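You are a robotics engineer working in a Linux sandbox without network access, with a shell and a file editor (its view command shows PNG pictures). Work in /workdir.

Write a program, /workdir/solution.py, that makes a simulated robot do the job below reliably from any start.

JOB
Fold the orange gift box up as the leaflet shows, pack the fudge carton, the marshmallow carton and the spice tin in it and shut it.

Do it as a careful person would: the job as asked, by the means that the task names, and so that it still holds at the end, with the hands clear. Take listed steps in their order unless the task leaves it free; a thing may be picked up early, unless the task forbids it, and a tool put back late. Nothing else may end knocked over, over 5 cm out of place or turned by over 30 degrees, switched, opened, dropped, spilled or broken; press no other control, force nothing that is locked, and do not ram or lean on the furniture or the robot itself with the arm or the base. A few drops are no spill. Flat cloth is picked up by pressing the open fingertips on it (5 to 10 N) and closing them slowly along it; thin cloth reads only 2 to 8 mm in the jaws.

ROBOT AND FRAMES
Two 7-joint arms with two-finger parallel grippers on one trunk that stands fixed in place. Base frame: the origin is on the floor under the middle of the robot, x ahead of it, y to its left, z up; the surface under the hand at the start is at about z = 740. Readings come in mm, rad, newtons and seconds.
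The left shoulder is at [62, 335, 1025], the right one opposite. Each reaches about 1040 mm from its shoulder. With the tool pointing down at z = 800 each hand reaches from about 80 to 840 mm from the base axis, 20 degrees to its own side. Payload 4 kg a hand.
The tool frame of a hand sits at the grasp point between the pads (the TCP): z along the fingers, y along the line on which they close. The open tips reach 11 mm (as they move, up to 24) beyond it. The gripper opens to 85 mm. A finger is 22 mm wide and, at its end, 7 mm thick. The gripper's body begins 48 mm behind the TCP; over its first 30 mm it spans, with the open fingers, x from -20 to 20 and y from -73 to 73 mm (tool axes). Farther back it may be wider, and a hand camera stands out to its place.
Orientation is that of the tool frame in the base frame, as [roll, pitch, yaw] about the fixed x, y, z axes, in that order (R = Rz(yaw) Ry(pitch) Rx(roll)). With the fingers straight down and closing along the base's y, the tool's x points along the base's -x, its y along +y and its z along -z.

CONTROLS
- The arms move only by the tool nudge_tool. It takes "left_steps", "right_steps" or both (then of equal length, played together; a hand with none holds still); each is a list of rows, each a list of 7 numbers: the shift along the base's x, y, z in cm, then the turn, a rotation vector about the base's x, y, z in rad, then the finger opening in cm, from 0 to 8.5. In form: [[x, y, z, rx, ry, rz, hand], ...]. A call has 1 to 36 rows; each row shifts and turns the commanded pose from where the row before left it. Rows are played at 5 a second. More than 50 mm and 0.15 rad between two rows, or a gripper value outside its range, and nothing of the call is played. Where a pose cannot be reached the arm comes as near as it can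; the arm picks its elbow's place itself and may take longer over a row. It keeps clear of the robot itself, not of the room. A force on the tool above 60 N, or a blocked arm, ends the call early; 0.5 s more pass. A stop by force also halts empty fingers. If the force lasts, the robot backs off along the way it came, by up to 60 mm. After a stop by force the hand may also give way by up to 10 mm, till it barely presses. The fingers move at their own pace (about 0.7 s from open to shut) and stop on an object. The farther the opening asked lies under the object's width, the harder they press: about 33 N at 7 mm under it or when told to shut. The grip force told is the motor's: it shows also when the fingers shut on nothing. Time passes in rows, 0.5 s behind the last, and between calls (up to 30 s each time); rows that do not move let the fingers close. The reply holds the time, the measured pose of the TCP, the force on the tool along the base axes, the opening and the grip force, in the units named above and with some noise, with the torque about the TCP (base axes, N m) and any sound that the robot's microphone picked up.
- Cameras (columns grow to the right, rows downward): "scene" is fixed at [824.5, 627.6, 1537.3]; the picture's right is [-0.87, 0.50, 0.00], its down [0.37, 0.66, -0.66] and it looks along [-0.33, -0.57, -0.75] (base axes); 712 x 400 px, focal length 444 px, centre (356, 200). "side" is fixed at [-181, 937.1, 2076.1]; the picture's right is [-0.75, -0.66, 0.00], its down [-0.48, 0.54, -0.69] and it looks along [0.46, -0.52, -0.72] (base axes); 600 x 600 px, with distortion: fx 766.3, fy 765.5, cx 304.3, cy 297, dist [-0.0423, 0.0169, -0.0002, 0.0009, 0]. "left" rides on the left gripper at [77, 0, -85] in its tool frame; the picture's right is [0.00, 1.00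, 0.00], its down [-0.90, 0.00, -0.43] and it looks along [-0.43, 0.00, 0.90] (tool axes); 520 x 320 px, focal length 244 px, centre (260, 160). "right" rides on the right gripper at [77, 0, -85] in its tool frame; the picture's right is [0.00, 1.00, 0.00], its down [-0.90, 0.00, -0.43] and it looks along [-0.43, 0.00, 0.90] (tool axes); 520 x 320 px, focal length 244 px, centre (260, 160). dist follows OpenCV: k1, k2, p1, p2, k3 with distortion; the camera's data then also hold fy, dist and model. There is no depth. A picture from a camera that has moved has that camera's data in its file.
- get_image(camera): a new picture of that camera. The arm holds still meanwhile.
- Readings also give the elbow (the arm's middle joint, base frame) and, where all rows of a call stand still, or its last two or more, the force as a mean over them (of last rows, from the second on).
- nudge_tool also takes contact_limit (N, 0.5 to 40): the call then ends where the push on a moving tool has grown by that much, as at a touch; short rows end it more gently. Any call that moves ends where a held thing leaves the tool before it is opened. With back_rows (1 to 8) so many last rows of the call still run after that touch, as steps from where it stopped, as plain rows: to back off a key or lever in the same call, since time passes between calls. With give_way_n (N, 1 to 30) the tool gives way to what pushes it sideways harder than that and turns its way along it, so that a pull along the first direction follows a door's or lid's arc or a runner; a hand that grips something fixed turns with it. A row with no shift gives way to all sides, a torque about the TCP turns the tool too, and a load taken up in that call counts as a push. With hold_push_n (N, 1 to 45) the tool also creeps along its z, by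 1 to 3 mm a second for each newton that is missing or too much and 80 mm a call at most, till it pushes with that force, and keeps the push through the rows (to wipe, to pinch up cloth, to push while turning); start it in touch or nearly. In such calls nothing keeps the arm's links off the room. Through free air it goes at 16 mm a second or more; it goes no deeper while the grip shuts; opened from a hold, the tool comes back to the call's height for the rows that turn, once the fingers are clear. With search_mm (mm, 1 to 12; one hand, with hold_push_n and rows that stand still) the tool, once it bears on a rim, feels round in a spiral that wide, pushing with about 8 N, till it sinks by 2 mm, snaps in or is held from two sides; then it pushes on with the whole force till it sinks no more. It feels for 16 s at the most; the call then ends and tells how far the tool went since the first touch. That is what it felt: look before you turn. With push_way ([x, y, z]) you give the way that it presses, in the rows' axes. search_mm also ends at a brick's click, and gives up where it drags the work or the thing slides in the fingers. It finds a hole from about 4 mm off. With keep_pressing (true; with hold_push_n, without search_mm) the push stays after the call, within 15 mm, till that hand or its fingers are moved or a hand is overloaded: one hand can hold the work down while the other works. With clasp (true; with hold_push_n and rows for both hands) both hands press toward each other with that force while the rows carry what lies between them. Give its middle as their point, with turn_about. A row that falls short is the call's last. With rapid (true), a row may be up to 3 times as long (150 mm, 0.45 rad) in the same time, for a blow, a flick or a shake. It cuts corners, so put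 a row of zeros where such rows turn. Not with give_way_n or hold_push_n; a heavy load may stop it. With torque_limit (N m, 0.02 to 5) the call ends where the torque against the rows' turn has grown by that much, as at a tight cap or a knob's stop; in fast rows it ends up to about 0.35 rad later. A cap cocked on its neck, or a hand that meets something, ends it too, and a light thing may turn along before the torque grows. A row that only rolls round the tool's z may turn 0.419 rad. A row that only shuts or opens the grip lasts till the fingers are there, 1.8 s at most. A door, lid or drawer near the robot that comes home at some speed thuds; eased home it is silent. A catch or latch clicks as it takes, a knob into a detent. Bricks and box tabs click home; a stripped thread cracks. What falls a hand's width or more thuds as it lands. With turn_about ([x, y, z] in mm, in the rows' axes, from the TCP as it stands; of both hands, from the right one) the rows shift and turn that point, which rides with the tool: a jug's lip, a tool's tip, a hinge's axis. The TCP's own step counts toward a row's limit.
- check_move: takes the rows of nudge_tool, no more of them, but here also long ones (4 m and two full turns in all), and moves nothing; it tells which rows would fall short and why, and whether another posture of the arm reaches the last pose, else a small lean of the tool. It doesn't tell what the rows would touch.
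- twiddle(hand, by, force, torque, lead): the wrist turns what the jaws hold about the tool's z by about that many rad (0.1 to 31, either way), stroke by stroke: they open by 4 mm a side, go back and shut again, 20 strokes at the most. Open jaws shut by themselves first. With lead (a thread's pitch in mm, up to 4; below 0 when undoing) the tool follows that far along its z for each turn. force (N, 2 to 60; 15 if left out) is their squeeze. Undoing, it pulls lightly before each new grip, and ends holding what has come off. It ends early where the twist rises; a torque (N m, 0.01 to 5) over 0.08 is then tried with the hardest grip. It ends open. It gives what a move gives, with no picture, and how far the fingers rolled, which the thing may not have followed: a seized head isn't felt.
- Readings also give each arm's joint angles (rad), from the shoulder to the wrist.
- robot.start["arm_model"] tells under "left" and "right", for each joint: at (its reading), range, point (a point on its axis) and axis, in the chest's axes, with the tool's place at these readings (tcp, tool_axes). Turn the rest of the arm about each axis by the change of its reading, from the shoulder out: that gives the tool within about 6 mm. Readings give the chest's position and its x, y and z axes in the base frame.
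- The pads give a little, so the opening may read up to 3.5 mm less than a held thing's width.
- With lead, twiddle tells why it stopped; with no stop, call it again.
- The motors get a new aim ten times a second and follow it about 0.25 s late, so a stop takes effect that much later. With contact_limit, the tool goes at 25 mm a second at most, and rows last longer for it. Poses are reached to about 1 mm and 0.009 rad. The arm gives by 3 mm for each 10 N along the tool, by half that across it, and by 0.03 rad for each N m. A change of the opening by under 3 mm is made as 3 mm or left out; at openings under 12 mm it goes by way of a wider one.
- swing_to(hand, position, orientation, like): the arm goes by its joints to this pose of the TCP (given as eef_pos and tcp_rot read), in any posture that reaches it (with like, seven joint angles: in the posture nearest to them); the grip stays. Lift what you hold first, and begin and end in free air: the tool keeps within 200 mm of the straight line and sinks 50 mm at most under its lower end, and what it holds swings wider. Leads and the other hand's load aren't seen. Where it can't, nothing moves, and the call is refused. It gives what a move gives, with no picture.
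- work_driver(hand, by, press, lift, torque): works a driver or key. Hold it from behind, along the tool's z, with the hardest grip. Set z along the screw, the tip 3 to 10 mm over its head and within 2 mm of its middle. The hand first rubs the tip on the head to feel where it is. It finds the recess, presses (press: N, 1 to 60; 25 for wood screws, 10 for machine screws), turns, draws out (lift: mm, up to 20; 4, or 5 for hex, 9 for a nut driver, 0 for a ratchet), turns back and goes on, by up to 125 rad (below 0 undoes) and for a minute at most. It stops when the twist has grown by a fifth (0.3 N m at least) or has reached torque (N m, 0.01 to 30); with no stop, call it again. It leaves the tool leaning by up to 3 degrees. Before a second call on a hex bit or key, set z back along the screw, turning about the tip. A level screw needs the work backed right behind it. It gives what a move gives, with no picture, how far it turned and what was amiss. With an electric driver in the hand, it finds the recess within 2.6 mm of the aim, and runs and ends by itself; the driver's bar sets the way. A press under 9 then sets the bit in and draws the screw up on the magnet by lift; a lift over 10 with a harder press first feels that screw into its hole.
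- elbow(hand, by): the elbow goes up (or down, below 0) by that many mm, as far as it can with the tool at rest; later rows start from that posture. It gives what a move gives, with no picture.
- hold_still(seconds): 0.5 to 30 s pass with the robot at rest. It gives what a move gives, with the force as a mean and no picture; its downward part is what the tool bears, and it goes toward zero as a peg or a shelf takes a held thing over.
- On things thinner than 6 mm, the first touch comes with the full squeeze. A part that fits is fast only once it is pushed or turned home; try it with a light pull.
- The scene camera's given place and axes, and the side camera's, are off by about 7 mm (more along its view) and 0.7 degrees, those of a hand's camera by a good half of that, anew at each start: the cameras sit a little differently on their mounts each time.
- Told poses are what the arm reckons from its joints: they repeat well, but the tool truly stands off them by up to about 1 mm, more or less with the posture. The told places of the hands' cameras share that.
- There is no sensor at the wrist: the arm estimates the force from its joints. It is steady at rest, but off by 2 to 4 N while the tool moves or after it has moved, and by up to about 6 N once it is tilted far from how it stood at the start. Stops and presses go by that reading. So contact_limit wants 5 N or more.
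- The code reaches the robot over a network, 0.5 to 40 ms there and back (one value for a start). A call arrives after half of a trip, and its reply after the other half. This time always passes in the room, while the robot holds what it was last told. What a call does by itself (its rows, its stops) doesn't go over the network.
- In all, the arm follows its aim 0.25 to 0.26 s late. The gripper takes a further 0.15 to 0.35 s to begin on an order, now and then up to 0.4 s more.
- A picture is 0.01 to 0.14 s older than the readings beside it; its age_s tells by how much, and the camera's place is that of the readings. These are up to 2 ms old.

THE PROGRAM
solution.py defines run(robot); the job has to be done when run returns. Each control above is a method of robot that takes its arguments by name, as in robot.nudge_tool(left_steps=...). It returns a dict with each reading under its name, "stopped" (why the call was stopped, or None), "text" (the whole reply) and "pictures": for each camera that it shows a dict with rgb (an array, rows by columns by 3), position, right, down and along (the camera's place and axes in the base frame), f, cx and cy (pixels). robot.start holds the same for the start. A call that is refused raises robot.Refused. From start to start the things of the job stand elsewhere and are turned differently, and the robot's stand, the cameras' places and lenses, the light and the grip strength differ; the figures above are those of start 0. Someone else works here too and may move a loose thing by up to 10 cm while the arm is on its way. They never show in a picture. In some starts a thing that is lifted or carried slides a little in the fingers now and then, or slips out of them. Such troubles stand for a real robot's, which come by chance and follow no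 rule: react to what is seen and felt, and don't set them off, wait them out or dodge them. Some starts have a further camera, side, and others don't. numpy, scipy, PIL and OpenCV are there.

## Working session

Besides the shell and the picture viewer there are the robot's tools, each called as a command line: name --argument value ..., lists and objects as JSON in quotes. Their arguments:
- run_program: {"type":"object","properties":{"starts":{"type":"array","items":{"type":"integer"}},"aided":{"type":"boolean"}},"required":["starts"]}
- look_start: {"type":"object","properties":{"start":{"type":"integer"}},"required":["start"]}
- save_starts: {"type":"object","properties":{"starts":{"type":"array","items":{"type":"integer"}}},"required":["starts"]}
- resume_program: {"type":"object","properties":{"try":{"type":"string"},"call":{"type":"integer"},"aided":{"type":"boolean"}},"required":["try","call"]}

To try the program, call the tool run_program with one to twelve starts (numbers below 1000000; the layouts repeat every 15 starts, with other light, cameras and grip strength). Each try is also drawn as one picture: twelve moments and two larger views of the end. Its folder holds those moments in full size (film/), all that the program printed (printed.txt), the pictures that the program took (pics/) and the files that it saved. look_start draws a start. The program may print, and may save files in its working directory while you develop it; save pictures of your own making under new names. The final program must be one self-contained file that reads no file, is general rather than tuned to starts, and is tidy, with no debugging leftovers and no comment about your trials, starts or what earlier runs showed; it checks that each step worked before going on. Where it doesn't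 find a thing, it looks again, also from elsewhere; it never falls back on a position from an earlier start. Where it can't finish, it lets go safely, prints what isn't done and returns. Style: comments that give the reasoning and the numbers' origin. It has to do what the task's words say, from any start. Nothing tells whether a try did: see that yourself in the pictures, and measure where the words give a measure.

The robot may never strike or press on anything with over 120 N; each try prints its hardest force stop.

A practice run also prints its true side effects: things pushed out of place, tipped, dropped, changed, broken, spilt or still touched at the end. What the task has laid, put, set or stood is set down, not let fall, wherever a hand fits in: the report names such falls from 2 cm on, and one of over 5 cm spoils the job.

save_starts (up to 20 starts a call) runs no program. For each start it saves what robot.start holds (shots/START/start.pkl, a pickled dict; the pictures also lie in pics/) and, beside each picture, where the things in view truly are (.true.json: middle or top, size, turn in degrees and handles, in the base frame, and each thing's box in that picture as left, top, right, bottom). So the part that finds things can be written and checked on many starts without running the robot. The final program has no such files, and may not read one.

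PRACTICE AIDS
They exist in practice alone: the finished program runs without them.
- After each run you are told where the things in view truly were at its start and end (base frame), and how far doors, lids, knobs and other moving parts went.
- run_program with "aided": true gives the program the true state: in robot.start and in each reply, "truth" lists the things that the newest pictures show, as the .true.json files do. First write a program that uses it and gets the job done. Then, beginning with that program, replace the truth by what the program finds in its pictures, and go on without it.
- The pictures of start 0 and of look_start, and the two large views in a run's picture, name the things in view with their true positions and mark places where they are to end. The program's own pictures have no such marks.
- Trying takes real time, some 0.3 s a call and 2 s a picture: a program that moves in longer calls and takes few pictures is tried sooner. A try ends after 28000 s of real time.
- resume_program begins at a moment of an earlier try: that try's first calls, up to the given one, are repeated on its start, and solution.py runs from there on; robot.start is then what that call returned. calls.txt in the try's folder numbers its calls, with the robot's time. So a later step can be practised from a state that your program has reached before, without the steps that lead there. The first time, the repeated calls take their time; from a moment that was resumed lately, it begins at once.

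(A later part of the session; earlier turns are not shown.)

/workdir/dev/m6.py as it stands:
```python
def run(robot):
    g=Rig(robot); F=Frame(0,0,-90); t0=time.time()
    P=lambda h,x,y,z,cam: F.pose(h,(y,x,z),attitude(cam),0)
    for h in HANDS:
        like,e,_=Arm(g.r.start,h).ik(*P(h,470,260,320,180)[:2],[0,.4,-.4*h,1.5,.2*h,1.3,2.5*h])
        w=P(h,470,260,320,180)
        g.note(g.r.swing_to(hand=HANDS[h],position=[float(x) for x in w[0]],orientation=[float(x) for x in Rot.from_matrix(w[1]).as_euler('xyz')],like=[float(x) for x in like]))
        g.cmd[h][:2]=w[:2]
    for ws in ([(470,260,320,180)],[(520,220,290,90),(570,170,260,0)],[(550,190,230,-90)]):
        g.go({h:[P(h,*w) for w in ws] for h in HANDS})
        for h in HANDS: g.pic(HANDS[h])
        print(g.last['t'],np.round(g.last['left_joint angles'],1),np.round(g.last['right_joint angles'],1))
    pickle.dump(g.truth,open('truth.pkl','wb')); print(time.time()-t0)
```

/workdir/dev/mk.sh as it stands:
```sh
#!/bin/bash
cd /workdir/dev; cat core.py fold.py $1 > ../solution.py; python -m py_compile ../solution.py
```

run_program --starts '[15,16,17,18,19,20,21,22]' --aided true

```text
start 15: the program crashed; ended at 24 s after 6 calls; force stops 0; side effects: none; picture: runs/037_start15/film.png
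truly, at the start (base frame, mm): orange gift box middle [525.0, 51.0, 741.0], turned -100.0 degrees; fudge carton middle [605.0, 407.0, 755.0], turned 167.0 degrees; orange gift box inside top [529.0, 51.0, 743.0], turned -100.0 degrees; marshmallow carton middle [453.0, 354.0, 756.0], turned -24.0 degrees; spice tin middle [722.0, -229.0, 756.0], turned -171.0 degrees; orange gift box right outer wall middle [502.0, -74.0, 741.0], turned to 0.0 degrees (shut 90.0, open 0.0); orange gift box right wall top middle [496.0, -106.0, 741.0], turned to 0.0 degrees (shut 90.0, open 0.0); orange gift box right back ear middle [591.0, -85.0, 741.0], turned to 0.0 degrees (shut 90.0, open 0.0); orange gift box right inner wall middle [490.0, -137.0, 741.0], turned to 0.0 degrees (shut 90.0, open 0.0); orange gift box right front ear middle [415.0, -53.0, 741.0], turned to -0.0 degrees (shut 90.0, open 0.0); orange gift box back wall middle [614.0, 35.0, 741.0], turned to -0.0 degrees (shut 90.0, open 0.0); orange gift box right lid wing middle [683.0, -88.0, 741.0], turned to 0.0 degrees (shut 90.0, open 0.0); orange gift box left front ear middle [459.0, 188.0, 741.0], turned to -0.0 degrees (shut 90.0, open 0.0); orange gift box left inner wall middle [559.0, 240.0, 741.0], turned to 0.0 degrees (shut 90.0, open 0.0); orange gift box front wall middle [436.0, 67.0, 741.0], turned to 0.0 degrees (shut 90.0, open 0.0); orange gift box left wall top middle [553.0, 209.0, 741.0], turned to 0.0 degrees (shut 90.0, open 0.0)
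truly, at the end (base frame, mm): orange gift box middle [525.0, 51.0, 741.0], turned -100.0 degrees; fudge carton middle [605.0, 407.0, 755.0], turned 167.0 degrees; orange gift box inside top [529.0, 51.0, 743.0], turned -100.0 degrees; marshmallow carton middle [453.0, 354.0, 756.0], turned -24.0 degrees; spice tin middle [722.0, -229.0, 756.0], turned -171.0 degrees; orange gift box left front ear middle [459.0, 188.0, 741.0], turned to -0.0 degrees (shut 90.0, open 0.0); orange gift box left inner wall middle [559.0, 240.0, 741.0], turned to 0.0 degrees (shut 90.0, open 0.0); orange gift box left wall top middle [553.0, 209.0, 741.0], turned to 0.0 degrees (shut 90.0, open 0.0); orange gift box left outer wall middle [548.0, 177.0, 741.0], turned to 0.0 degrees (shut 90.0, open 0.0); orange gift box right inner wall middle [490.0, -137.0, 741.0], turned to 0.0 degrees (shut 90.0, open 0.0); orange gift box right wall top middle [496.0, -106.0, 741.0], turned to 0.0 degrees (shut 90.0, open 0.0); orange gift box right outer wall middle [502.0, -74.0, 741.0], turned to 0.0 degrees (shut 90.0, open 0.0); orange gift box left back ear middle [634.0, 156.0, 741.0], turned to 0.0 degrees (shut 90.0, open 0.0); orange gift box right back ear middle [591.0, -85.0, 741.0], turned to 0.0 degrees (shut 90.0, open 0.0); orange gift box front wall middle [436.0, 67.0, 741.0], turned to 0.0 degrees (shut 90.0, open 0.0); orange gift box right front ear middle [415.0, -53.0, 741.0], turned to -0.0 degrees (shut 90.0, open 0.0)
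truly, parts that move: orange gift box right outer wall turns from 90 (shut) to 0 (open) degrees: 0 at the start, 0 to 0 on the way, 0 at the end; orange gift box right wall top turns from 90 (shut) to 0 (open) degrees: 0 at the start, 0 to 0 on the way, 0 at the end; orange gift box right back ear turns from 90 (shut) to 0 (open) degrees: 0 at the start, 0 to 0 on the way, 0 at the end; orange gift box right inner wall turns from 90 (shut) to 0 (open) degrees: 0 at the start, 0 to 0 on the way, 0 at the end; orange gift box right front ear turns from 90 (shut) to 0 (open) degrees: -0 at the start, -0 to -0 on the way, -0 at the end; orange gift box back wall turns from 90 (shut) to 0 (open) degrees: -0 at the start, -0 to -0 on the way, -0 at the end; orange gift box right lid wing turns from 90 (shut) to 0 (open) degrees: 0 at the start, 0 to 0 on the way, 0 at the end; orange gift box left front ear turns from 90 (shut) to 0 (open) degrees: -0 at the start, -0 to -0 on the way, -0 at the end
22.3 [ 0.8  0.3  0.9  1.5 -0.3  1.5 -3. ] [-0.2  0.3 -0.5  1.4  0.1  1.5  2.8]
  TEXT ['left hand out of reach, approached as far as the arm can: row 6 (row 6: joint 6, 7 at its end (1 is at the shoulder); short by 4.0 mm and 0.087 rad)']
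Traceback (most recent call last):
  File "solution.py", line 311, in run
    g.go({h:[P(h,*w) for w in ws] for h in HANDS})
    ~~~~^^^^^^^^^^^^^^^^^^^^^^^^^^^^^^^^^^^^^^^^^^
  File "solution.py", line 78, in go
    assert 'short by' not in rep['text']
           ^^^^^^^^^^^^^^^^^^^^^^^^^^^^^
AssertionError

start 16: the program crashed; ended at 22 s after 6 calls; force stops 0; side effects: none; picture: runs/037_start16/film.png
truly, at the start (base frame, mm): orange gift box middle [558.0, -46.0, 741.0], turned -115.0 degrees; fudge carton middle [764.0, 424.0, 755.0], turned -64.0 degrees; orange gift box inside top [561.0, -47.0, 743.0], turned -115.0 degrees; marshmallow carton middle [472.0, 183.0, 756.0], turned 15.0 degrees; spice tin middle [624.0, -372.0, 756.0], turned -35.0 degrees; orange gift box right wall top middle [491.0, -191.0, 741.0], turned to 0.0 degrees (shut 90.0, open 0.0); orange gift box right inner wall middle [478.0, -220.0, 741.0], turned to 0.0 degrees (shut 90.0, open 0.0); orange gift box right outer wall middle [504.0, -161.0, 741.0], turned to 0.0 degrees (shut 90.0, open 0.0); orange gift box left front ear middle [527.0, 103.0, 741.0], turned to -0.0 degrees (shut 90.0, open 0.0); orange gift box right back ear middle [588.0, -194.0, 741.0], turned to 0.0 degrees (shut 90.0, open 0.0); orange gift box right front ear middle [426.0, -119.0, 741.0], turned to -0.0 degrees (shut 90.0, open 0.0); orange gift box left inner wall middle [637.0, 129.0, 741.0], turned to 0.0 degrees (shut 90.0, open 0.0); orange gift box left wall top middle [624.0, 100.0, 741.0], turned to 0.0 degrees (shut 90.0, open 0.0); orange gift box left outer wall middle [611.0, 70.0, 741.0], turned to 0.0 degrees (shut 90.0, open 0.0); orange gift box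 right lid wing middle [677.0, -219.0, 741.0], turned to 0.0 degrees (shut 90.0, open 0.0); orange gift box back wall middle [640.0, -83.0, 741.0], turned to -0.0 degrees (shut 90.0, open 0.0)
truly, at the end (base frame, mm): orange gift box middle [558.0, -46.0, 741.0], turned -115.0 degrees; fudge carton middle [764.0, 424.0, 755.0], turned -64.0 degrees; orange gift box inside top [561.0, -47.0, 743.0], turned -115.0 degrees; marshmallow carton middle [472.0, 183.0, 756.0], turned 15.0 degrees; spice tin middle [624.0, -372.0, 756.0], turned -35.0 degrees; orange gift box right inner wall middle [478.0, -220.0, 741.0], turned to 0.0 degrees (shut 90.0, open 0.0); orange gift box right wall top middle [491.0, -191.0, 741.0], turned to 0.0 degrees (shut 90.0, open 0.0); orange gift box right outer wall middle [504.0, -161.0, 741.0], turned to 0.0 degrees (shut 90.0, open 0.0); orange gift box right back ear middle [588.0, -194.0, 741.0], turned to 0.0 degrees (shut 90.0, open 0.0); orange gift box right front ear middle [426.0, -119.0, 741.0], turned to -0.0 degrees (shut 90.0, open 0.0); orange gift box left front ear middle [527.0, 103.0, 741.0], turned to -0.0 degrees (shut 90.0, open 0.0); orange gift box right lid wing middle [677.0, -219.0, 741.0], turned to 0.0 degrees (shut 90.0, open 0.0); orange gift box left inner wall middle [637.0, 129.0, 741.0], turned to 0.0 degrees (shut 90.0, open 0.0); orange gift box left wall top middle [624.0, 100.0, 741.0], turned to 0.0 degrees (shut 90.0, open 0.0); orange gift box left outer wall middle [611.0, 70.0, 741.0], turned to 0.0 degrees (shut 90.0, open 0.0); orange gift box back wall middle [640.0, -83.0, 741.0], turned to -0.0 degrees (shut 90.0, open 0.0)
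truly, parts that move: orange gift box right wall top turns from 90 (shut) to 0 (open) degrees: 0 at the start, 0 to 0 on the way, 0 at the end; orange gift box right inner wall turns from 90 (shut) to 0 (open) degrees: 0 at the start, 0 to 0 on the way, 0 at the end; orange gift box right outer wall turns from 90 (shut) to 0 (open) degrees: 0 at the start, 0 to 0 on the way, 0 at the end; orange gift box left front ear turns from 90 (shut) to 0 (open) degrees: -0 at the start, -0 to -0 on the way, -0 at the end; orange gift box right back ear turns from 90 (shut) to 0 (open) degrees: 0 at the start, 0 to 0 on the way, 0 at the end; orange gift box right front ear turns from 90 (shut) to 0 (open) degrees: -0 at the start, -0 to -0 on the way, -0 at the end; orange gift box left inner wall turns from 90 (shut) to 0 (open) degrees: 0 at the start, 0 to 0 on the way, 0 at the end; orange gift box left wall top turns from 90 (shut) to 0 (open) degrees: 0 at the start, 0 to 0 on the way, 0 at the end
19.8 [ 0.8  0.3  0.9  1.5 -0.3  1.5 -3. ] [-0.2  0.3 -0.5  1.4  0.1  1.5  2.8]
  TEXT ['left hand out of reach, approached as far as the arm can: row 6 (row 6: joint 6, 7 at its end (1 is at the shoulder); short by 4.0 mm and 0.087 rad)']
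Traceback (most recent call last):
  File "solution.py", line 311, in run
    g.go({h:[P(h,*w) for w in ws] for h in HANDS})
    ~~~~^^^^^^^^^^^^^^^^^^^^^^^^^^^^^^^^^^^^^^^^^^
  File "solution.py", line 78, in go
    assert 'short by' not in rep['text']
           ^^^^^^^^^^^^^^^^^^^^^^^^^^^^^
AssertionError

start 17: the program crashed; ended at 23 s after 6 calls; force stops 0; side effects: none; picture: runs/037_start17/film.png
truly, at the start (base frame, mm): orange gift box middle [548.0, 72.0, 741.0], turned 58.0 degrees; fudge carton middle [694.0, 333.0, 755.0], turned -10.0 degrees; orange gift box inside top [545.0, 74.0, 743.0], turned 58.0 degrees; marshmallow carton middle [534.0, 276.0, 756.0], turned -150.0 degrees; spice tin middle [602.0, -184.0, 756.0], turned 125.0 degrees; orange gift box right lid wing middle [453.0, 260.0, 741.0], turned to 0.0 degrees (shut 90.0, open 0.0); orange gift box right back ear middle [538.0, 223.0, 741.0], turned to 0.0 degrees (shut 90.0, open 0.0); orange gift box left inner wall middle [446.0, -90.0, 741.0], turned to 0.0 degrees (shut 90.0, open 0.0); orange gift box left wall top middle [463.0, -63.0, 741.0], turned to 0.0 degrees (shut 90.0, open 0.0); orange gift box left outer wall middle [480.0, -36.0, 741.0], turned to 0.0 degrees (shut 90.0, open 0.0); orange gift box right inner wall middle [650.0, 234.0, 741.0], turned to 0.0 degrees (shut 90.0, open 0.0); orange gift box right wall top middle [633.0, 207.0, 741.0], turned to 0.0 degrees (shut 90.0, open 0.0); orange gift box left front ear middle [559.0, -79.0, 741.0], turned to -0.0 degrees (shut 90.0, open 0.0); orange gift box right outer wall middle [616.0, 180.0, 741.0], turned to 0.0 degrees (shut 90.0, open 0.0); orange gift box left back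 ear middle [408.0, 16.0, 741.0], turned to 0.0 degrees (shut 90.0, open 0.0); orange gift box lid middle [396.0, 168.0, 741.0], turned to -0.0 degrees (shut 90.0, open 0.0)
truly, at the end (base frame, mm): orange gift box middle [548.0, 72.0, 741.0], turned 58.0 degrees; fudge carton middle [694.0, 333.0, 755.0], turned -10.0 degrees; orange gift box inside top [545.0, 74.0, 743.0], turned 58.0 degrees; marshmallow carton middle [534.0, 276.0, 756.0], turned -150.0 degrees; spice tin middle [602.0, -184.0, 756.0], turned 125.0 degrees; orange gift box right lid wing middle [453.0, 260.0, 741.0], turned to 0.0 degrees (shut 90.0, open 0.0); orange gift box right back ear middle [538.0, 223.0, 741.0], turned to 0.0 degrees (shut 90.0, open 0.0); orange gift box lid middle [396.0, 168.0, 741.0], turned to -0.0 degrees (shut 90.0, open 0.0); orange gift box back wall middle [471.0, 120.0, 741.0], turned to -0.0 degrees (shut 90.0, open 0.0); orange gift box right outer wall middle [616.0, 180.0, 741.0], turned to 0.0 degrees (shut 90.0, open 0.0); orange gift box right wall top middle [633.0, 207.0, 741.0], turned to 0.0 degrees (shut 90.0, open 0.0); orange gift box left inner wall middle [446.0, -90.0, 741.0], turned to 0.0 degrees (shut 90.0, open 0.0); orange gift box right inner wall middle [650.0, 234.0, 741.0], turned to 0.0 degrees (shut 90.0, open 0.0); orange gift box left front ear middle [559.0, -79.0, 741.0], turned to -0.0 degrees (shut 90.0, open 0.0); orange gift box tuck flap middle [324.0, 213.0, 741.0], turned to -0.0 degrees (shut 90.0, open 0.0); orange gift box left wall top middle [463.0, -63.0, 741.0], turned to 0.0 degrees (shut 90.0, open 0.0)
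truly, parts that move: orange gift box right lid wing turns from 90 (shut) to 0 (open) degrees: 0 at the start, 0 to 0 on the way, 0 at the end; orange gift box right back ear turns from 90 (shut) to 0 (open) degrees: 0 at the start, 0 to 0 on the way, 0 at the end; orange gift box left inner wall turns from 90 (shut) to 0 (open) degrees: 0 at the start, 0 to 0 on the way, 0 at the end; orange gift box left wall top turns from 90 (shut) to 0 (open) degrees: 0 at the start, 0 to 0 on the way, 0 at the end; orange gift box left outer wall turns from 90 (shut) to 0 (open) degrees: 0 at the start, 0 to 0 on the way, 0 at the end; orange gift box right inner wall turns from 90 (shut) to 0 (open) degrees: 0 at the start, 0 to 0 on the way, 0 at the end; orange gift box right wall top turns from 90 (shut) to 0 (open) degrees: 0 at the start, 0 to 0 on the way, 0 at the end; orange gift box left front ear turns from 90 (shut) to 0 (open) degrees: -0 at the start, -0 to -0 on the way, -0 at the end
20.9 [ 0.8  0.3  0.9  1.5 -0.3  1.5 -3. ] [-0.2  0.3 -0.5  1.4  0.1  1.5  2.8]
  TEXT ['left hand out of reach, approached as far as the arm can: row 6 (row 6: joint 6, 7 at its end (1 is at the shoulder); short by 4.0 mm and 0.087 rad)']
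Traceback (most recent call last):
  File "solution.py", line 311, in run
    g.go({h:[P(h,*w) for w in ws] for h in HANDS})
    ~~~~^^^^^^^^^^^^^^^^^^^^^^^^^^^^^^^^^^^^^^^^^^
  File "solution.py", line 78, in go
    assert 'short by' not in rep['text']
           ^^^^^^^^^^^^^^^^^^^^^^^^^^^^^
AssertionError

start 18: the program crashed; ended at 9 s after 6 calls; force stops 0; side effects: none; picture: runs/037_start18/film.png
truly, at the start (base frame, mm): orange gift box middle [619.0, 103.0, 741.0], turned 161.0 degrees; fudge carton middle [521.0, 378.0, 755.0], turned -32.0 degrees; orange gift box inside top [618.0, 99.0, 743.0], turned 161.0 degrees; marshmallow carton middle [601.0, 411.0, 756.0], turned -91.0 degrees; spice tin middle [722.0, -220.0, 756.0], turned 156.0 degrees; orange gift box right lid wing middle [457.0, -32.0, 741.0], turned to 0.0 degrees (shut 90.0, open 0.0); orange gift box right back ear middle [474.0, 59.0, 741.0], turned to 0.0 degrees (shut 90.0, open 0.0); orange gift box lid middle [559.0, -66.0, 741.0], turned to -0.0 degrees (shut 90.0, open 0.0); orange gift box right front ear middle [533.0, 228.0, 741.0], turned to -0.0 degrees (shut 90.0, open 0.0); orange gift box tuck flap middle [531.0, -147.0, 741.0], turned to -0.0 degrees (shut 90.0, open 0.0); orange gift box right inner wall middle [438.0, 167.0, 741.0], turned to 0.0 degrees (shut 90.0, open 0.0); orange gift box right wall top middle [468.0, 156.0, 741.0], turned to 0.0 degrees (shut 90.0, open 0.0); orange gift box right outer wall middle [499.0, 145.0, 741.0], turned to 0.0 degrees (shut 90.0, open 0.0); orange gift box back wall middle [589.0, 17.0, 741.0], turned to -0.0 degrees (shut 90.0, open 0.0); orange gift box front wall middle [649.0, 188.0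, 741.0], turned to 0.0 degrees (shut 90.0, open 0.0); orange gift box left lid wing middle [661.0, -104.0, 741.0], turned to 0.0 degrees (shut 90.0, open 0.0)
truly, at the end (base frame, mm): orange gift box middle [619.0, 103.0, 741.0], turned 161.0 degrees; fudge carton middle [521.0, 378.0, 755.0], turned -32.0 degrees; orange gift box inside top [618.0, 99.0, 743.0], turned 161.0 degrees; marshmallow carton middle [601.0, 411.0, 756.0], turned -91.0 degrees; spice tin middle [722.0, -220.0, 756.0], turned 156.0 degrees; orange gift box right front ear middle [533.0, 228.0, 741.0], turned to -0.0 degrees (shut 90.0, open 0.0); orange gift box right wall top middle [468.0, 156.0, 741.0], turned to 0.0 degrees (shut 90.0, open 0.0); orange gift box right inner wall middle [438.0, 167.0, 741.0], turned to 0.0 degrees (shut 90.0, open 0.0); orange gift box tuck flap middle [531.0, -147.0, 741.0], turned to -0.0 degrees (shut 90.0, open 0.0); orange gift box right outer wall middle [499.0, 145.0, 741.0], turned to 0.0 degrees (shut 90.0, open 0.0); orange gift box front wall middle [649.0, 188.0, 741.0], turned to 0.0 degrees (shut 90.0, open 0.0); orange gift box lid middle [559.0, -66.0, 741.0], turned to -0.0 degrees (shut 90.0, open 0.0); orange gift box right back ear middle [474.0, 59.0, 741.0], turned to 0.0 degrees (shut 90.0, open 0.0); orange gift box right lid wing middle [457.0, -32.0, 741.0], turned to 0.0 degrees (shut 90.0, open 0.0); orange gift box left lid wing middle [661.0, -104.0, 741.0], turned to 0.0 degrees (shut 90.0, open 0.0); orange gift box back wall middle [589.0, 17.0, 741.0], turned to -0.0 degrees (shut 90.0, open 0.0)
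truly, parts that move: orange gift box right lid wing turns from 90 (shut) to 0 (open) degrees: 0 at the start, 0 to 0 on the way, 0 at the end; orange gift box right back ear turns from 90 (shut) to 0 (open) degrees: 0 at the start, 0 to 0 on the way, 0 at the end; orange gift box lid turns from 90 (shut) to 0 (open) degrees: -0 at the start, -0 to -0 on the way, -0 at the end; orange gift box right front ear turns from 90 (shut) to 0 (open) degrees: -0 at the start, -0 to -0 on the way, -0 at the end; orange gift box tuck flap turns from 90 (shut) to 0 (open) degrees: -0 at the start, -0 to -0 on the way, -0 at the end; orange gift box right inner wall turns from 90 (shut) to 0 (open) degrees: 0 at the start, 0 to 0 on the way, 0 at the end; orange gift box right wall top turns from 90 (shut) to 0 (open) degrees: 0 at the start, 0 to 0 on the way, 0 at the end; orange gift box right outer wall turns from 90 (shut) to 0 (open) degrees: 0 at the start, 0 to 0 on the way, 0 at the end
7.0 [ 0.9  0.3  1.   1.5 -0.3  1.5 -3. ] [-0.2  0.3 -0.5  1.4  0.1  1.5  2.9]
  TEXT ['left hand out of reach, approached as far as the arm can: row 6 (row 6: joint 6, 7 at its end (1 is at the shoulder); short by 4.0 mm and 0.087 rad)']
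Traceback (most recent call last):
  File "solution.py", line 311, in run
    g.go({h:[P(h,*w) for w in ws] for h in HANDS})
    ~~~~^^^^^^^^^^^^^^^^^^^^^^^^^^^^^^^^^^^^^^^^^^
  File "solution.py", line 78, in go
    assert 'short by' not in rep['text']
           ^^^^^^^^^^^^^^^^^^^^^^^^^^^^^
AssertionError

start 19: the program crashed; ended at 23 s after 6 calls; force stops 0; side effects: none; picture: runs/037_start19/film.png
truly, at the start (base frame, mm): orange gift box middle [591.0, -22.0, 741.0], turned -95.0 degrees; fudge carton middle [772.0, 188.0, 755.0], turned 84.0 degrees; orange gift box inside top [595.0, -22.0, 743.0], turned -95.0 degrees; marshmallow carton middle [680.0, 263.0, 756.0], turned -137.0 degrees; spice tin middle [566.0, -516.0, 756.0], turned 52.0 degrees; orange gift box left front ear middle [512.0, 107.0, 741.0], turned to -0.0 degrees (shut 90.0, open 0.0); orange gift box left inner wall middle [607.0, 169.0, 741.0], turned to 0.0 degrees (shut 90.0, open 0.0); orange gift box right inner wall middle [576.0, -213.0, 741.0], turned to 0.0 degrees (shut 90.0, open 0.0); orange gift box left wall top middle [604.0, 138.0, 741.0], turned to 0.0 degrees (shut 90.0, open 0.0); orange gift box left outer wall middle [602.0, 105.0, 741.0], turned to 0.0 degrees (shut 90.0, open 0.0); orange gift box right wall top middle [578.0, -181.0, 741.0], turned to 0.0 degrees (shut 90.0, open 0.0); orange gift box right outer wall middle [581.0, -149.0, 741.0], turned to 0.0 degrees (shut 90.0, open 0.0); orange gift box right front ear middle [492.0, -136.0, 741.0], turned to -0.0 degrees (shut 90.0, open 0.0); orange gift box right back ear middle [670.0, -151.0, 741.0], turned to 0.0 degrees (shut 90.0, open 0.0); orange gift box left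 back ear middle [690.0, 93.0, 741.0], turned to 0.0 degrees (shut 90.0, open 0.0); orange gift box front wall middle [501.0, -14.0, 741.0], turned to 0.0 degrees (shut 90.0, open 0.0)
truly, at the end (base frame, mm): orange gift box middle [591.0, -22.0, 741.0], turned -95.0 degrees; fudge carton middle [772.0, 188.0, 755.0], turned 84.0 degrees; orange gift box inside top [595.0, -22.0, 743.0], turned -95.0 degrees; marshmallow carton middle [680.0, 263.0, 756.0], turned -137.0 degrees; spice tin middle [566.0, -516.0, 756.0], turned 52.0 degrees; orange gift box right inner wall middle [576.0, -213.0, 741.0], turned to 0.0 degrees (shut 90.0, open 0.0); orange gift box right wall top middle [578.0, -181.0, 741.0], turned to 0.0 degrees (shut 90.0, open 0.0); orange gift box right front ear middle [492.0, -136.0, 741.0], turned to -0.0 degrees (shut 90.0, open 0.0); orange gift box right outer wall middle [581.0, -149.0, 741.0], turned to 0.0 degrees (shut 90.0, open 0.0); orange gift box left inner wall middle [607.0, 169.0, 741.0], turned to 0.0 degrees (shut 90.0, open 0.0); orange gift box left front ear middle [512.0, 107.0, 741.0], turned to -0.0 degrees (shut 90.0, open 0.0); orange gift box left wall top middle [604.0, 138.0, 741.0], turned to 0.0 degrees (shut 90.0, open 0.0); orange gift box left outer wall middle [602.0, 105.0, 741.0], turned to 0.0 degrees (shut 90.0, open 0.0); orange gift box right back ear middle [670.0, -151.0, 741.0], turned to 0.0 degrees (shut 90.0, open 0.0); orange gift box front wall middle [501.0, -14.0, 741.0], turned to 0.0 degrees (shut 90.0, open 0.0); orange gift box left back ear middle [690.0, 93.0, 741.0], turned to 0.0 degrees (shut 90.0, open 0.0)
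truly, parts that move: orange gift box left front ear turns from 90 (shut) to 0 (open) degrees: -0 at the start, -0 to -0 on the way, -0 at the end; orange gift box left inner wall turns from 90 (shut) to 0 (open) degrees: 0 at the start, 0 to 0 on the way, 0 at the end; orange gift box right inner wall turns from 90 (shut) to 0 (open) degrees: 0 at the start, 0 to 0 on the way, 0 at the end; orange gift box left wall top turns from 90 (shut) to 0 (open) degrees: 0 at the start, 0 to 0 on the way, 0 at the end; orange gift box left outer wall turns from 90 (shut) to 0 (open) degrees: 0 at the start, 0 to 0 on the way, 0 at the end; orange gift box right wall top turns from 90 (shut) to 0 (open) degrees: 0 at the start, 0 to 0 on the way, 0 at the end; orange gift box right outer wall turns from 90 (shut) to 0 (open) degrees: 0 at the start, 0 to 0 on the way, 0 at the end; orange gift box right front ear turns from 90 (shut) to 0 (open) degrees: -0 at the start, -0 to -0 on the way, -0 at the end
21.1 [ 0.8  0.3  0.9  1.5 -0.3  1.5 -3. ] [-0.2  0.3 -0.5  1.4  0.1  1.5  2.9]
  TEXT ['left hand out of reach, approached as far as the arm can: row 6 (row 6: joint 6, 7 at its end (1 is at the shoulder); short by 4.0 mm and 0.087 rad)']
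Traceback (most recent call last):
  File "solution.py", line 311, in run
    g.go({h:[P(h,*w) for w in ws] for h in HANDS})
    ~~~~^^^^^^^^^^^^^^^^^^^^^^^^^^^^^^^^^^^^^^^^^^
  File "solution.py", line 78, in go
    assert 'short by' not in rep['text']
           ^^^^^^^^^^^^^^^^^^^^^^^^^^^^^
AssertionError

start 20: the program crashed; ended at 22 s after 6 calls; force stops 0; side effects: none; picture: runs/037_start20/film.png
truly, at the start (base frame, mm): orange gift box middle [591.0, -35.0, 741.0], turned 128.0 degrees; fudge carton middle [722.0, 240.0, 755.0], turned 146.0 degrees; orange gift box inside top [587.0, -38.0, 743.0], turned 128.0 degrees; marshmallow carton middle [610.0, 343.0, 756.0], turned -61.0 degrees; spice tin middle [703.0, -400.0, 756.0], turned -47.0 degrees; orange gift box left lid wing middle [516.0, -232.0, 741.0], turned to 0.0 degrees (shut 90.0, open 0.0); orange gift box lid middle [450.0, -146.0, 741.0], turned to -0.0 degrees (shut 90.0, open 0.0); orange gift box left back ear middle [596.0, -186.0, 741.0], turned to 0.0 degrees (shut 90.0, open 0.0); orange gift box back wall middle [519.0, -91.0, 741.0], turned to -0.0 degrees (shut 90.0, open 0.0); orange gift box tuck flap middle [383.0, -199.0, 741.0], turned to -0.0 degrees (shut 90.0, open 0.0); orange gift box right inner wall middle [472.0, 115.0, 741.0], turned to 0.0 degrees (shut 90.0, open 0.0); orange gift box right wall top middle [491.0, 90.0, 741.0], turned to 0.0 degrees (shut 90.0, open 0.0); orange gift box right front ear middle [585.0, 116.0, 741.0], turned to -0.0 degrees (shut 90.0, open 0.0); orange gift box left outer wall middle [670.0, -135.0, 741.0], turned to 0.0 degrees (shut 90.0, open 0.0); orange gift box right lid wing middle [382.0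, -62.0, 741.0], turned to 0.0 degrees (shut 90.0, open 0.0); orange gift box right outer wall middle [512.0, 65.0, 741.0], turned to 0.0 degrees (shut 90.0, open 0.0)
truly, at the end (base frame, mm): orange gift box middle [591.0, -35.0, 741.0], turned 128.0 degrees; fudge carton middle [722.0, 240.0, 755.0], turned 146.0 degrees; orange gift box inside top [587.0, -38.0, 743.0], turned 128.0 degrees; marshmallow carton middle [610.0, 343.0, 756.0], turned -61.0 degrees; spice tin middle [703.0, -400.0, 756.0], turned -47.0 degrees; orange gift box left lid wing middle [516.0, -232.0, 741.0], turned to 0.0 degrees (shut 90.0, open 0.0); orange gift box lid middle [450.0, -146.0, 741.0], turned to -0.0 degrees (shut 90.0, open 0.0); orange gift box left back ear middle [596.0, -186.0, 741.0], turned to 0.0 degrees (shut 90.0, open 0.0); orange gift box tuck flap middle [383.0, -199.0, 741.0], turned to -0.0 degrees (shut 90.0, open 0.0); orange gift box right inner wall middle [472.0, 115.0, 741.0], turned to 0.0 degrees (shut 90.0, open 0.0); orange gift box back wall middle [519.0, -91.0, 741.0], turned to -0.0 degrees (shut 90.0, open 0.0); orange gift box right wall top middle [491.0, 90.0, 741.0], turned to 0.0 degrees (shut 90.0, open 0.0); orange gift box right front ear middle [585.0, 116.0, 741.0], turned to -0.0 degrees (shut 90.0, open 0.0); orange gift box right outer wall middle [512.0, 65.0, 741.0], turned to 0.0 degrees (shut 90.0, open 0.0); orange gift box left outer wall middle [670.0, -135.0, 741.0], turned to 0.0 degrees (shut 90.0, open 0.0); orange gift box left wall top middle [690.0, -161.0, 741.0], turned to 0.0 degrees (shut 90.0, open 0.0)
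truly, parts that move: orange gift box left lid wing turns from 90 (shut) to 0 (open) degrees: 0 at the start, 0 to 0 on the way, 0 at the end; orange gift box lid turns from 90 (shut) to 0 (open) degrees: -0 at the start, -0 to -0 on the way, -0 at the end; orange gift box left back ear turns from 90 (shut) to 0 (open) degrees: 0 at the start, 0 to 0 on the way, 0 at the end; orange gift box back wall turns from 90 (shut) to 0 (open) degrees: -0 at the start, -0 to -0 on the way, -0 at the end; orange gift box tuck flap turns from 90 (shut) to 0 (open) degrees: -0 at the start, -0 to -0 on the way, -0 at the end; orange gift box right inner wall turns from 90 (shut) to 0 (open) degrees: 0 at the start, 0 to 0 on the way, 0 at the end; orange gift box right wall top turns from 90 (shut) to 0 (open) degrees: 0 at the start, 0 to 0 on the way, 0 at the end; orange gift box right front ear turns from 90 (shut) to 0 (open) degrees: -0 at the start, -0 to -0 on the way, -0 at the end
20.6 [ 0.8  0.3  0.9  1.5 -0.3  1.5 -3. ] [-0.2  0.3 -0.5  1.4  0.1  1.5  2.9]
  TEXT ['left hand out of reach, approached as far as the arm can: row 6 (row 6: joint 6, 7 at its end (1 is at the shoulder); short by 4.0 mm and 0.087 rad)']
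Traceback (most recent call last):
  File "solution.py", line 311, in run
    g.go({h:[P(h,*w) for w in ws] for h in HANDS})
    ~~~~^^^^^^^^^^^^^^^^^^^^^^^^^^^^^^^^^^^^^^^^^^
  File "solution.py", line 78, in go
    assert 'short by' not in rep['text']
           ^^^^^^^^^^^^^^^^^^^^^^^^^^^^^
AssertionError

start 21: the program crashed; ended at 23 s after 6 calls; force stops 0; side effects: none; picture: runs/037_start21/film.png
truly, at the start (base frame, mm): orange gift box middle [610.0, 6.0, 741.0], turned -92.0 degrees; fudge carton middle [821.0, 184.0, 755.0], turned -10.0 degrees; orange gift box inside top [614.0, 6.0, 743.0], turned -92.0 degrees; marshmallow carton middle [567.0, 359.0, 756.0], turned -35.0 degrees; spice tin middle [783.0, -246.0, 756.0], turned -118.0 degrees; orange gift box left front ear middle [526.0, 132.0, 741.0], turned to -0.0 degrees (shut 90.0, open 0.0); orange gift box left inner wall middle [618.0, 197.0, 741.0], turned to 0.0 degrees (shut 90.0, open 0.0); orange gift box left wall top middle [617.0, 166.0, 741.0], turned to 0.0 degrees (shut 90.0, open 0.0); orange gift box left outer wall middle [616.0, 133.0, 741.0], turned to 0.0 degrees (shut 90.0, open 0.0); orange gift box front wall middle [520.0, 10.0, 741.0], turned to 0.0 degrees (shut 90.0, open 0.0); orange gift box left back ear middle [704.0, 124.0, 741.0], turned to 0.0 degrees (shut 90.0, open 0.0); orange gift box right front ear middle [516.0, -113.0, 741.0], turned to -0.0 degrees (shut 90.0, open 0.0); orange gift box right inner wall middle [602.0, -186.0, 741.0], turned to 0.0 degrees (shut 90.0, open 0.0); orange gift box right wall top middle [604.0, -154.0, 741.0], turned to 0.0 degrees (shut 90.0, open 0.0); orange gift box right outer wall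 middle [605.0, -122.0, 741.0], turned to 0.0 degrees (shut 90.0, open 0.0); orange gift box back wall middle [701.0, 2.0, 741.0], turned to -0.0 degrees (shut 90.0, open 0.0)
truly, at the end (base frame, mm): orange gift box middle [610.0, 6.0, 741.0], turned -92.0 degrees; fudge carton middle [821.0, 184.0, 755.0], turned -10.0 degrees; orange gift box inside top [614.0, 6.0, 743.0], turned -92.0 degrees; marshmallow carton middle [567.0, 359.0, 756.0], turned -35.0 degrees; spice tin middle [783.0, -246.0, 756.0], turned -118.0 degrees; orange gift box right inner wall middle [602.0, -186.0, 741.0], turned to 0.0 degrees (shut 90.0, open 0.0); orange gift box left front ear middle [526.0, 132.0, 741.0], turned to -0.0 degrees (shut 90.0, open 0.0); orange gift box right front ear middle [516.0, -113.0, 741.0], turned to -0.0 degrees (shut 90.0, open 0.0); orange gift box left inner wall middle [618.0, 197.0, 741.0], turned to 0.0 degrees (shut 90.0, open 0.0); orange gift box right wall top middle [604.0, -154.0, 741.0], turned to 0.0 degrees (shut 90.0, open 0.0); orange gift box left wall top middle [617.0, 166.0, 741.0], turned to 0.0 degrees (shut 90.0, open 0.0); orange gift box right outer wall middle [605.0, -122.0, 741.0], turned to 0.0 degrees (shut 90.0, open 0.0); orange gift box left outer wall middle [616.0, 133.0, 741.0], turned to 0.0 degrees (shut 90.0, open 0.0); orange gift box right back ear middle [694.0, -120.0, 741.0], turned to 0.0 degrees (shut 90.0, open 0.0); orange gift box front wall middle [520.0, 10.0, 741.0], turned to 0.0 degrees (shut 90.0, open 0.0); orange gift box left back ear middle [704.0, 124.0, 741.0], turned to 0.0 degrees (shut 90.0, open 0.0)
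truly, parts that move: orange gift box left front ear turns from 90 (shut) to 0 (open) degrees: -0 at the start, -0 to -0 on the way, -0 at the end; orange gift box left inner wall turns from 90 (shut) to 0 (open) degrees: 0 at the start, 0 to 0 on the way, 0 at the end; orange gift box left wall top turns from 90 (shut) to 0 (open) degrees: 0 at the start, 0 to 0 on the way, 0 at the end; orange gift box left outer wall turns from 90 (shut) to 0 (open) degrees: 0 at the start, 0 to 0 on the way, 0 at the end; orange gift box front wall turns from 90 (shut) to 0 (open) degrees: 0 at the start, 0 to 0 on the way, 0 at the end; orange gift box left back ear turns from 90 (shut) to 0 (open) degrees: 0 at the start, 0 to 0 on the way, 0 at the end; orange gift box right front ear turns from 90 (shut) to 0 (open) degrees: -0 at the start, -0 to -0 on the way, -0 at the end; orange gift box right inner wall turns from 90 (shut) to 0 (open) degrees: 0 at the start, 0 to 0 on the way, 0 at the end
21.0 [ 0.8  0.3  0.9  1.5 -0.3  1.5 -3. ] [-0.2  0.3 -0.5  1.4  0.1  1.5  2.9]
  TEXT ['left hand out of reach, approached as far as the arm can: row 6 (row 6: joint 6, 7 at its end (1 is at the shoulder); short by 4.0 mm and 0.087 rad)']
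Traceback (most recent call last):
  File "solution.py", line 311, in run
    g.go({h:[P(h,*w) for w in ws] for h in HANDS})
    ~~~~^^^^^^^^^^^^^^^^^^^^^^^^^^^^^^^^^^^^^^^^^^
  File "solution.py", line 78, in go
    assert 'short by' not in rep['text']
           ^^^^^^^^^^^^^^^^^^^^^^^^^^^^^
AssertionError

start 22: the program crashed; ended at 24 s after 6 calls; force stops 0; side effects: none; picture: runs/037_start22/film.png
truly, at the start (base frame, mm): orange gift box middle [570.0, -131.0, 741.0], turned 48.0 degrees; fudge carton middle [487.0, 185.0, 755.0], turned 51.0 degrees; orange gift box inside top [567.0, -128.0, 743.0], turned 48.0 degrees; marshmallow carton middle [620.0, 148.0, 756.0], turned 151.0 degrees; spice tin middle [541.0, -448.0, 756.0], turned -135.0 degrees; orange gift box right lid wing middle [509.0, 71.0, 742.0], turned to 0.0 degrees (shut 90.0, open 0.0); orange gift box right back ear middle [586.0, 20.0, 741.0], turned to 0.0 degrees (shut 90.0, open 0.0); orange gift box lid middle [437.0, -10.0, 742.0], turned to 0.0 degrees (shut 90.0, open 0.0); orange gift box tuck flap middle [374.0, 47.0, 742.0], turned to -0.0 degrees (shut 90.0, open 0.0); orange gift box back wall middle [503.0, -70.0, 741.0], turned to 0.0 degrees (shut 90.0, open 0.0); orange gift box right wall top middle [678.0, -13.0, 741.0], turned to 0.0 degrees (shut 90.0, open 0.0); orange gift box right outer wall middle [656.0, -37.0, 741.0], turned to -0.0 degrees (shut 90.0, open 0.0); orange gift box right inner wall middle [699.0, 11.0, 741.0], turned to 0.0 degrees (shut 90.0, open 0.0); orange gift box left inner wall middle [441.0, -273.0, 741.0], turned to 0.0 degrees (shut 90.0, open 0.0); orange gift box left wall top middle [462.0, -249.0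, 741.0], turned to 0.0 degrees (shut 90.0, open 0.0); orange gift box left front ear middle [554.0, -281.0, 741.0], turned to -0.0 degrees (shut 90.0, open 0.0)
truly, at the end (base frame, mm): orange gift box middle [570.0, -131.0, 741.0], turned 48.0 degrees; fudge carton middle [487.0, 185.0, 755.0], turned 51.0 degrees; orange gift box inside top [567.0, -128.0, 743.0], turned 48.0 degrees; marshmallow carton middle [620.0, 148.0, 756.0], turned 151.0 degrees; spice tin middle [541.0, -448.0, 756.0], turned -135.0 degrees; orange gift box left outer wall middle [484.0, -225.0, 741.0], turned to -0.0 degrees (shut 90.0, open 0.0); orange gift box left wall top middle [462.0, -249.0, 741.0], turned to 0.0 degrees (shut 90.0, open 0.0); orange gift box left inner wall middle [441.0, -273.0, 741.0], turned to 0.0 degrees (shut 90.0, open 0.0); orange gift box left front ear middle [554.0, -281.0, 741.0], turned to -0.0 degrees (shut 90.0, open 0.0); orange gift box left back ear middle [422.0, -161.0, 741.0], turned to 0.0 degrees (shut 90.0, open 0.0); orange gift box front wall middle [637.0, -192.0, 741.0], turned to 0.0 degrees (shut 90.0, open 0.0); orange gift box back wall middle [503.0, -70.0, 741.0], turned to 0.0 degrees (shut 90.0, open 0.0); orange gift box right lid wing middle [509.0, 71.0, 742.0], turned to 0.0 degrees (shut 90.0, open 0.0); orange gift box left lid wing middle [363.0, -89.0, 742.0], turned to 0.0 degrees (shut 90.0, open 0.0); orange gift box tuck flap middle [374.0, 47.0, 742.0], turned to -0.0 degrees (shut 90.0, open 0.0); orange gift box lid middle [437.0, -10.0, 742.0], turned to 0.0 degrees (shut 90.0, open 0.0)
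truly, parts that move: orange gift box right lid wing turns from 90 (shut) to 0 (open) degrees: 0 at the start, 0 to 0 on the way, 0 at the end; orange gift box right back ear turns from 90 (shut) to 0 (open) degrees: 0 at the start, 0 to 0 on the way, 0 at the end; orange gift box lid turns from 90 (shut) to 0 (open) degrees: 0 at the start, 0 to 0 on the way, 0 at the end; orange gift box tuck flap turns from 90 (shut) to 0 (open) degrees: -0 at the start, -0 to -0 on the way, -0 at the end; orange gift box back wall turns from 90 (shut) to 0 (open) degrees: 0 at the start, 0 to 0 on the way, 0 at the end; orange gift box right wall top turns from 90 (shut) to 0 (open) degrees: 0 at the start, 0 to 0 on the way, 0 at the end; orange gift box right outer wall turns from 90 (shut) to 0 (open) degrees: -0 at the start, -0 to -0 on the way, -0 at the end; orange gift box right inner wall turns from 90 (shut) to 0 (open) degrees: 0 at the start, 0 to 0 on the way, 0 at the end
21.7 [ 0.8  0.3  0.9  1.5 -0.3  1.5 -3. ] [-0.2  0.3 -0.5  1.4  0.1  1.5  2.9]
  TEXT ['left hand out of reach, approached as far as the arm can: row 6 (row 6: joint 6, 7 at its end (1 is at the shoulder); short by 4.0 mm and 0.087 rad)']
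Traceback (most recent call last):
  File "solution.py", line 311, in run
    g.go({h:[P(h,*w) for w in ws] for h in HANDS})
    ~~~~^^^^^^^^^^^^^^^^^^^^^^^^^^^^^^^^^^^^^^^^^^
  File "solution.py", line 78, in go
    assert 'short by' not in rep['text']
           ^^^^^^^^^^^^^^^^^^^^^^^^^^^^^
AssertionError
```

```bash
cd /workdir; ls -la --time-style=full-iso runs | tail -10
```

```text
drwxr-xr-x  4 agent agent 4096 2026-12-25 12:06:50.782943456 +0000 035_start4
drwxr-xr-x  4 agent agent 4096 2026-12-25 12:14:36.562943456 +0000 036_start4
drwxr-xr-x  4 agent agent 4096 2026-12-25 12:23:06.002943456 +0000 037_start15
drwxr-xr-x  4 agent agent 4096 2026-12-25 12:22:16.458943456 +0000 037_start16
drwxr-xr-x  4 agent agent 4096 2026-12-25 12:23:06.318943456 +0000 037_start17
drwxr-xr-x  4 agent agent 4096 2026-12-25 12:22:00.466943456 +0000 037_start18
drwxr-xr-x  4 agent agent 4096 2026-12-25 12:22:19.850943456 +0000 037_start19
drwxr-xr-x  4 agent agent 4096 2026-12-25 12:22:56.758943456 +0000 037_start20
drwxr-xr-x  4 agent agent 4096 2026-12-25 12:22:13.970943456 +0000 037_start21
drwxr-xr-x  4 agent agent 4096 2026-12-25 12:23:05.854943456 +0000 037_start22
```

```bash
cd /workdir; sed -i 's/\[0,.4,-.4\*h,1.5,.2\*h,1.3,2.5\*h\]/[-.2,.3,-.5,1.4,.1,1.5,2.8]/' dev/m6.py; dev/mk.sh m6.py
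```

```text
(no output)
```

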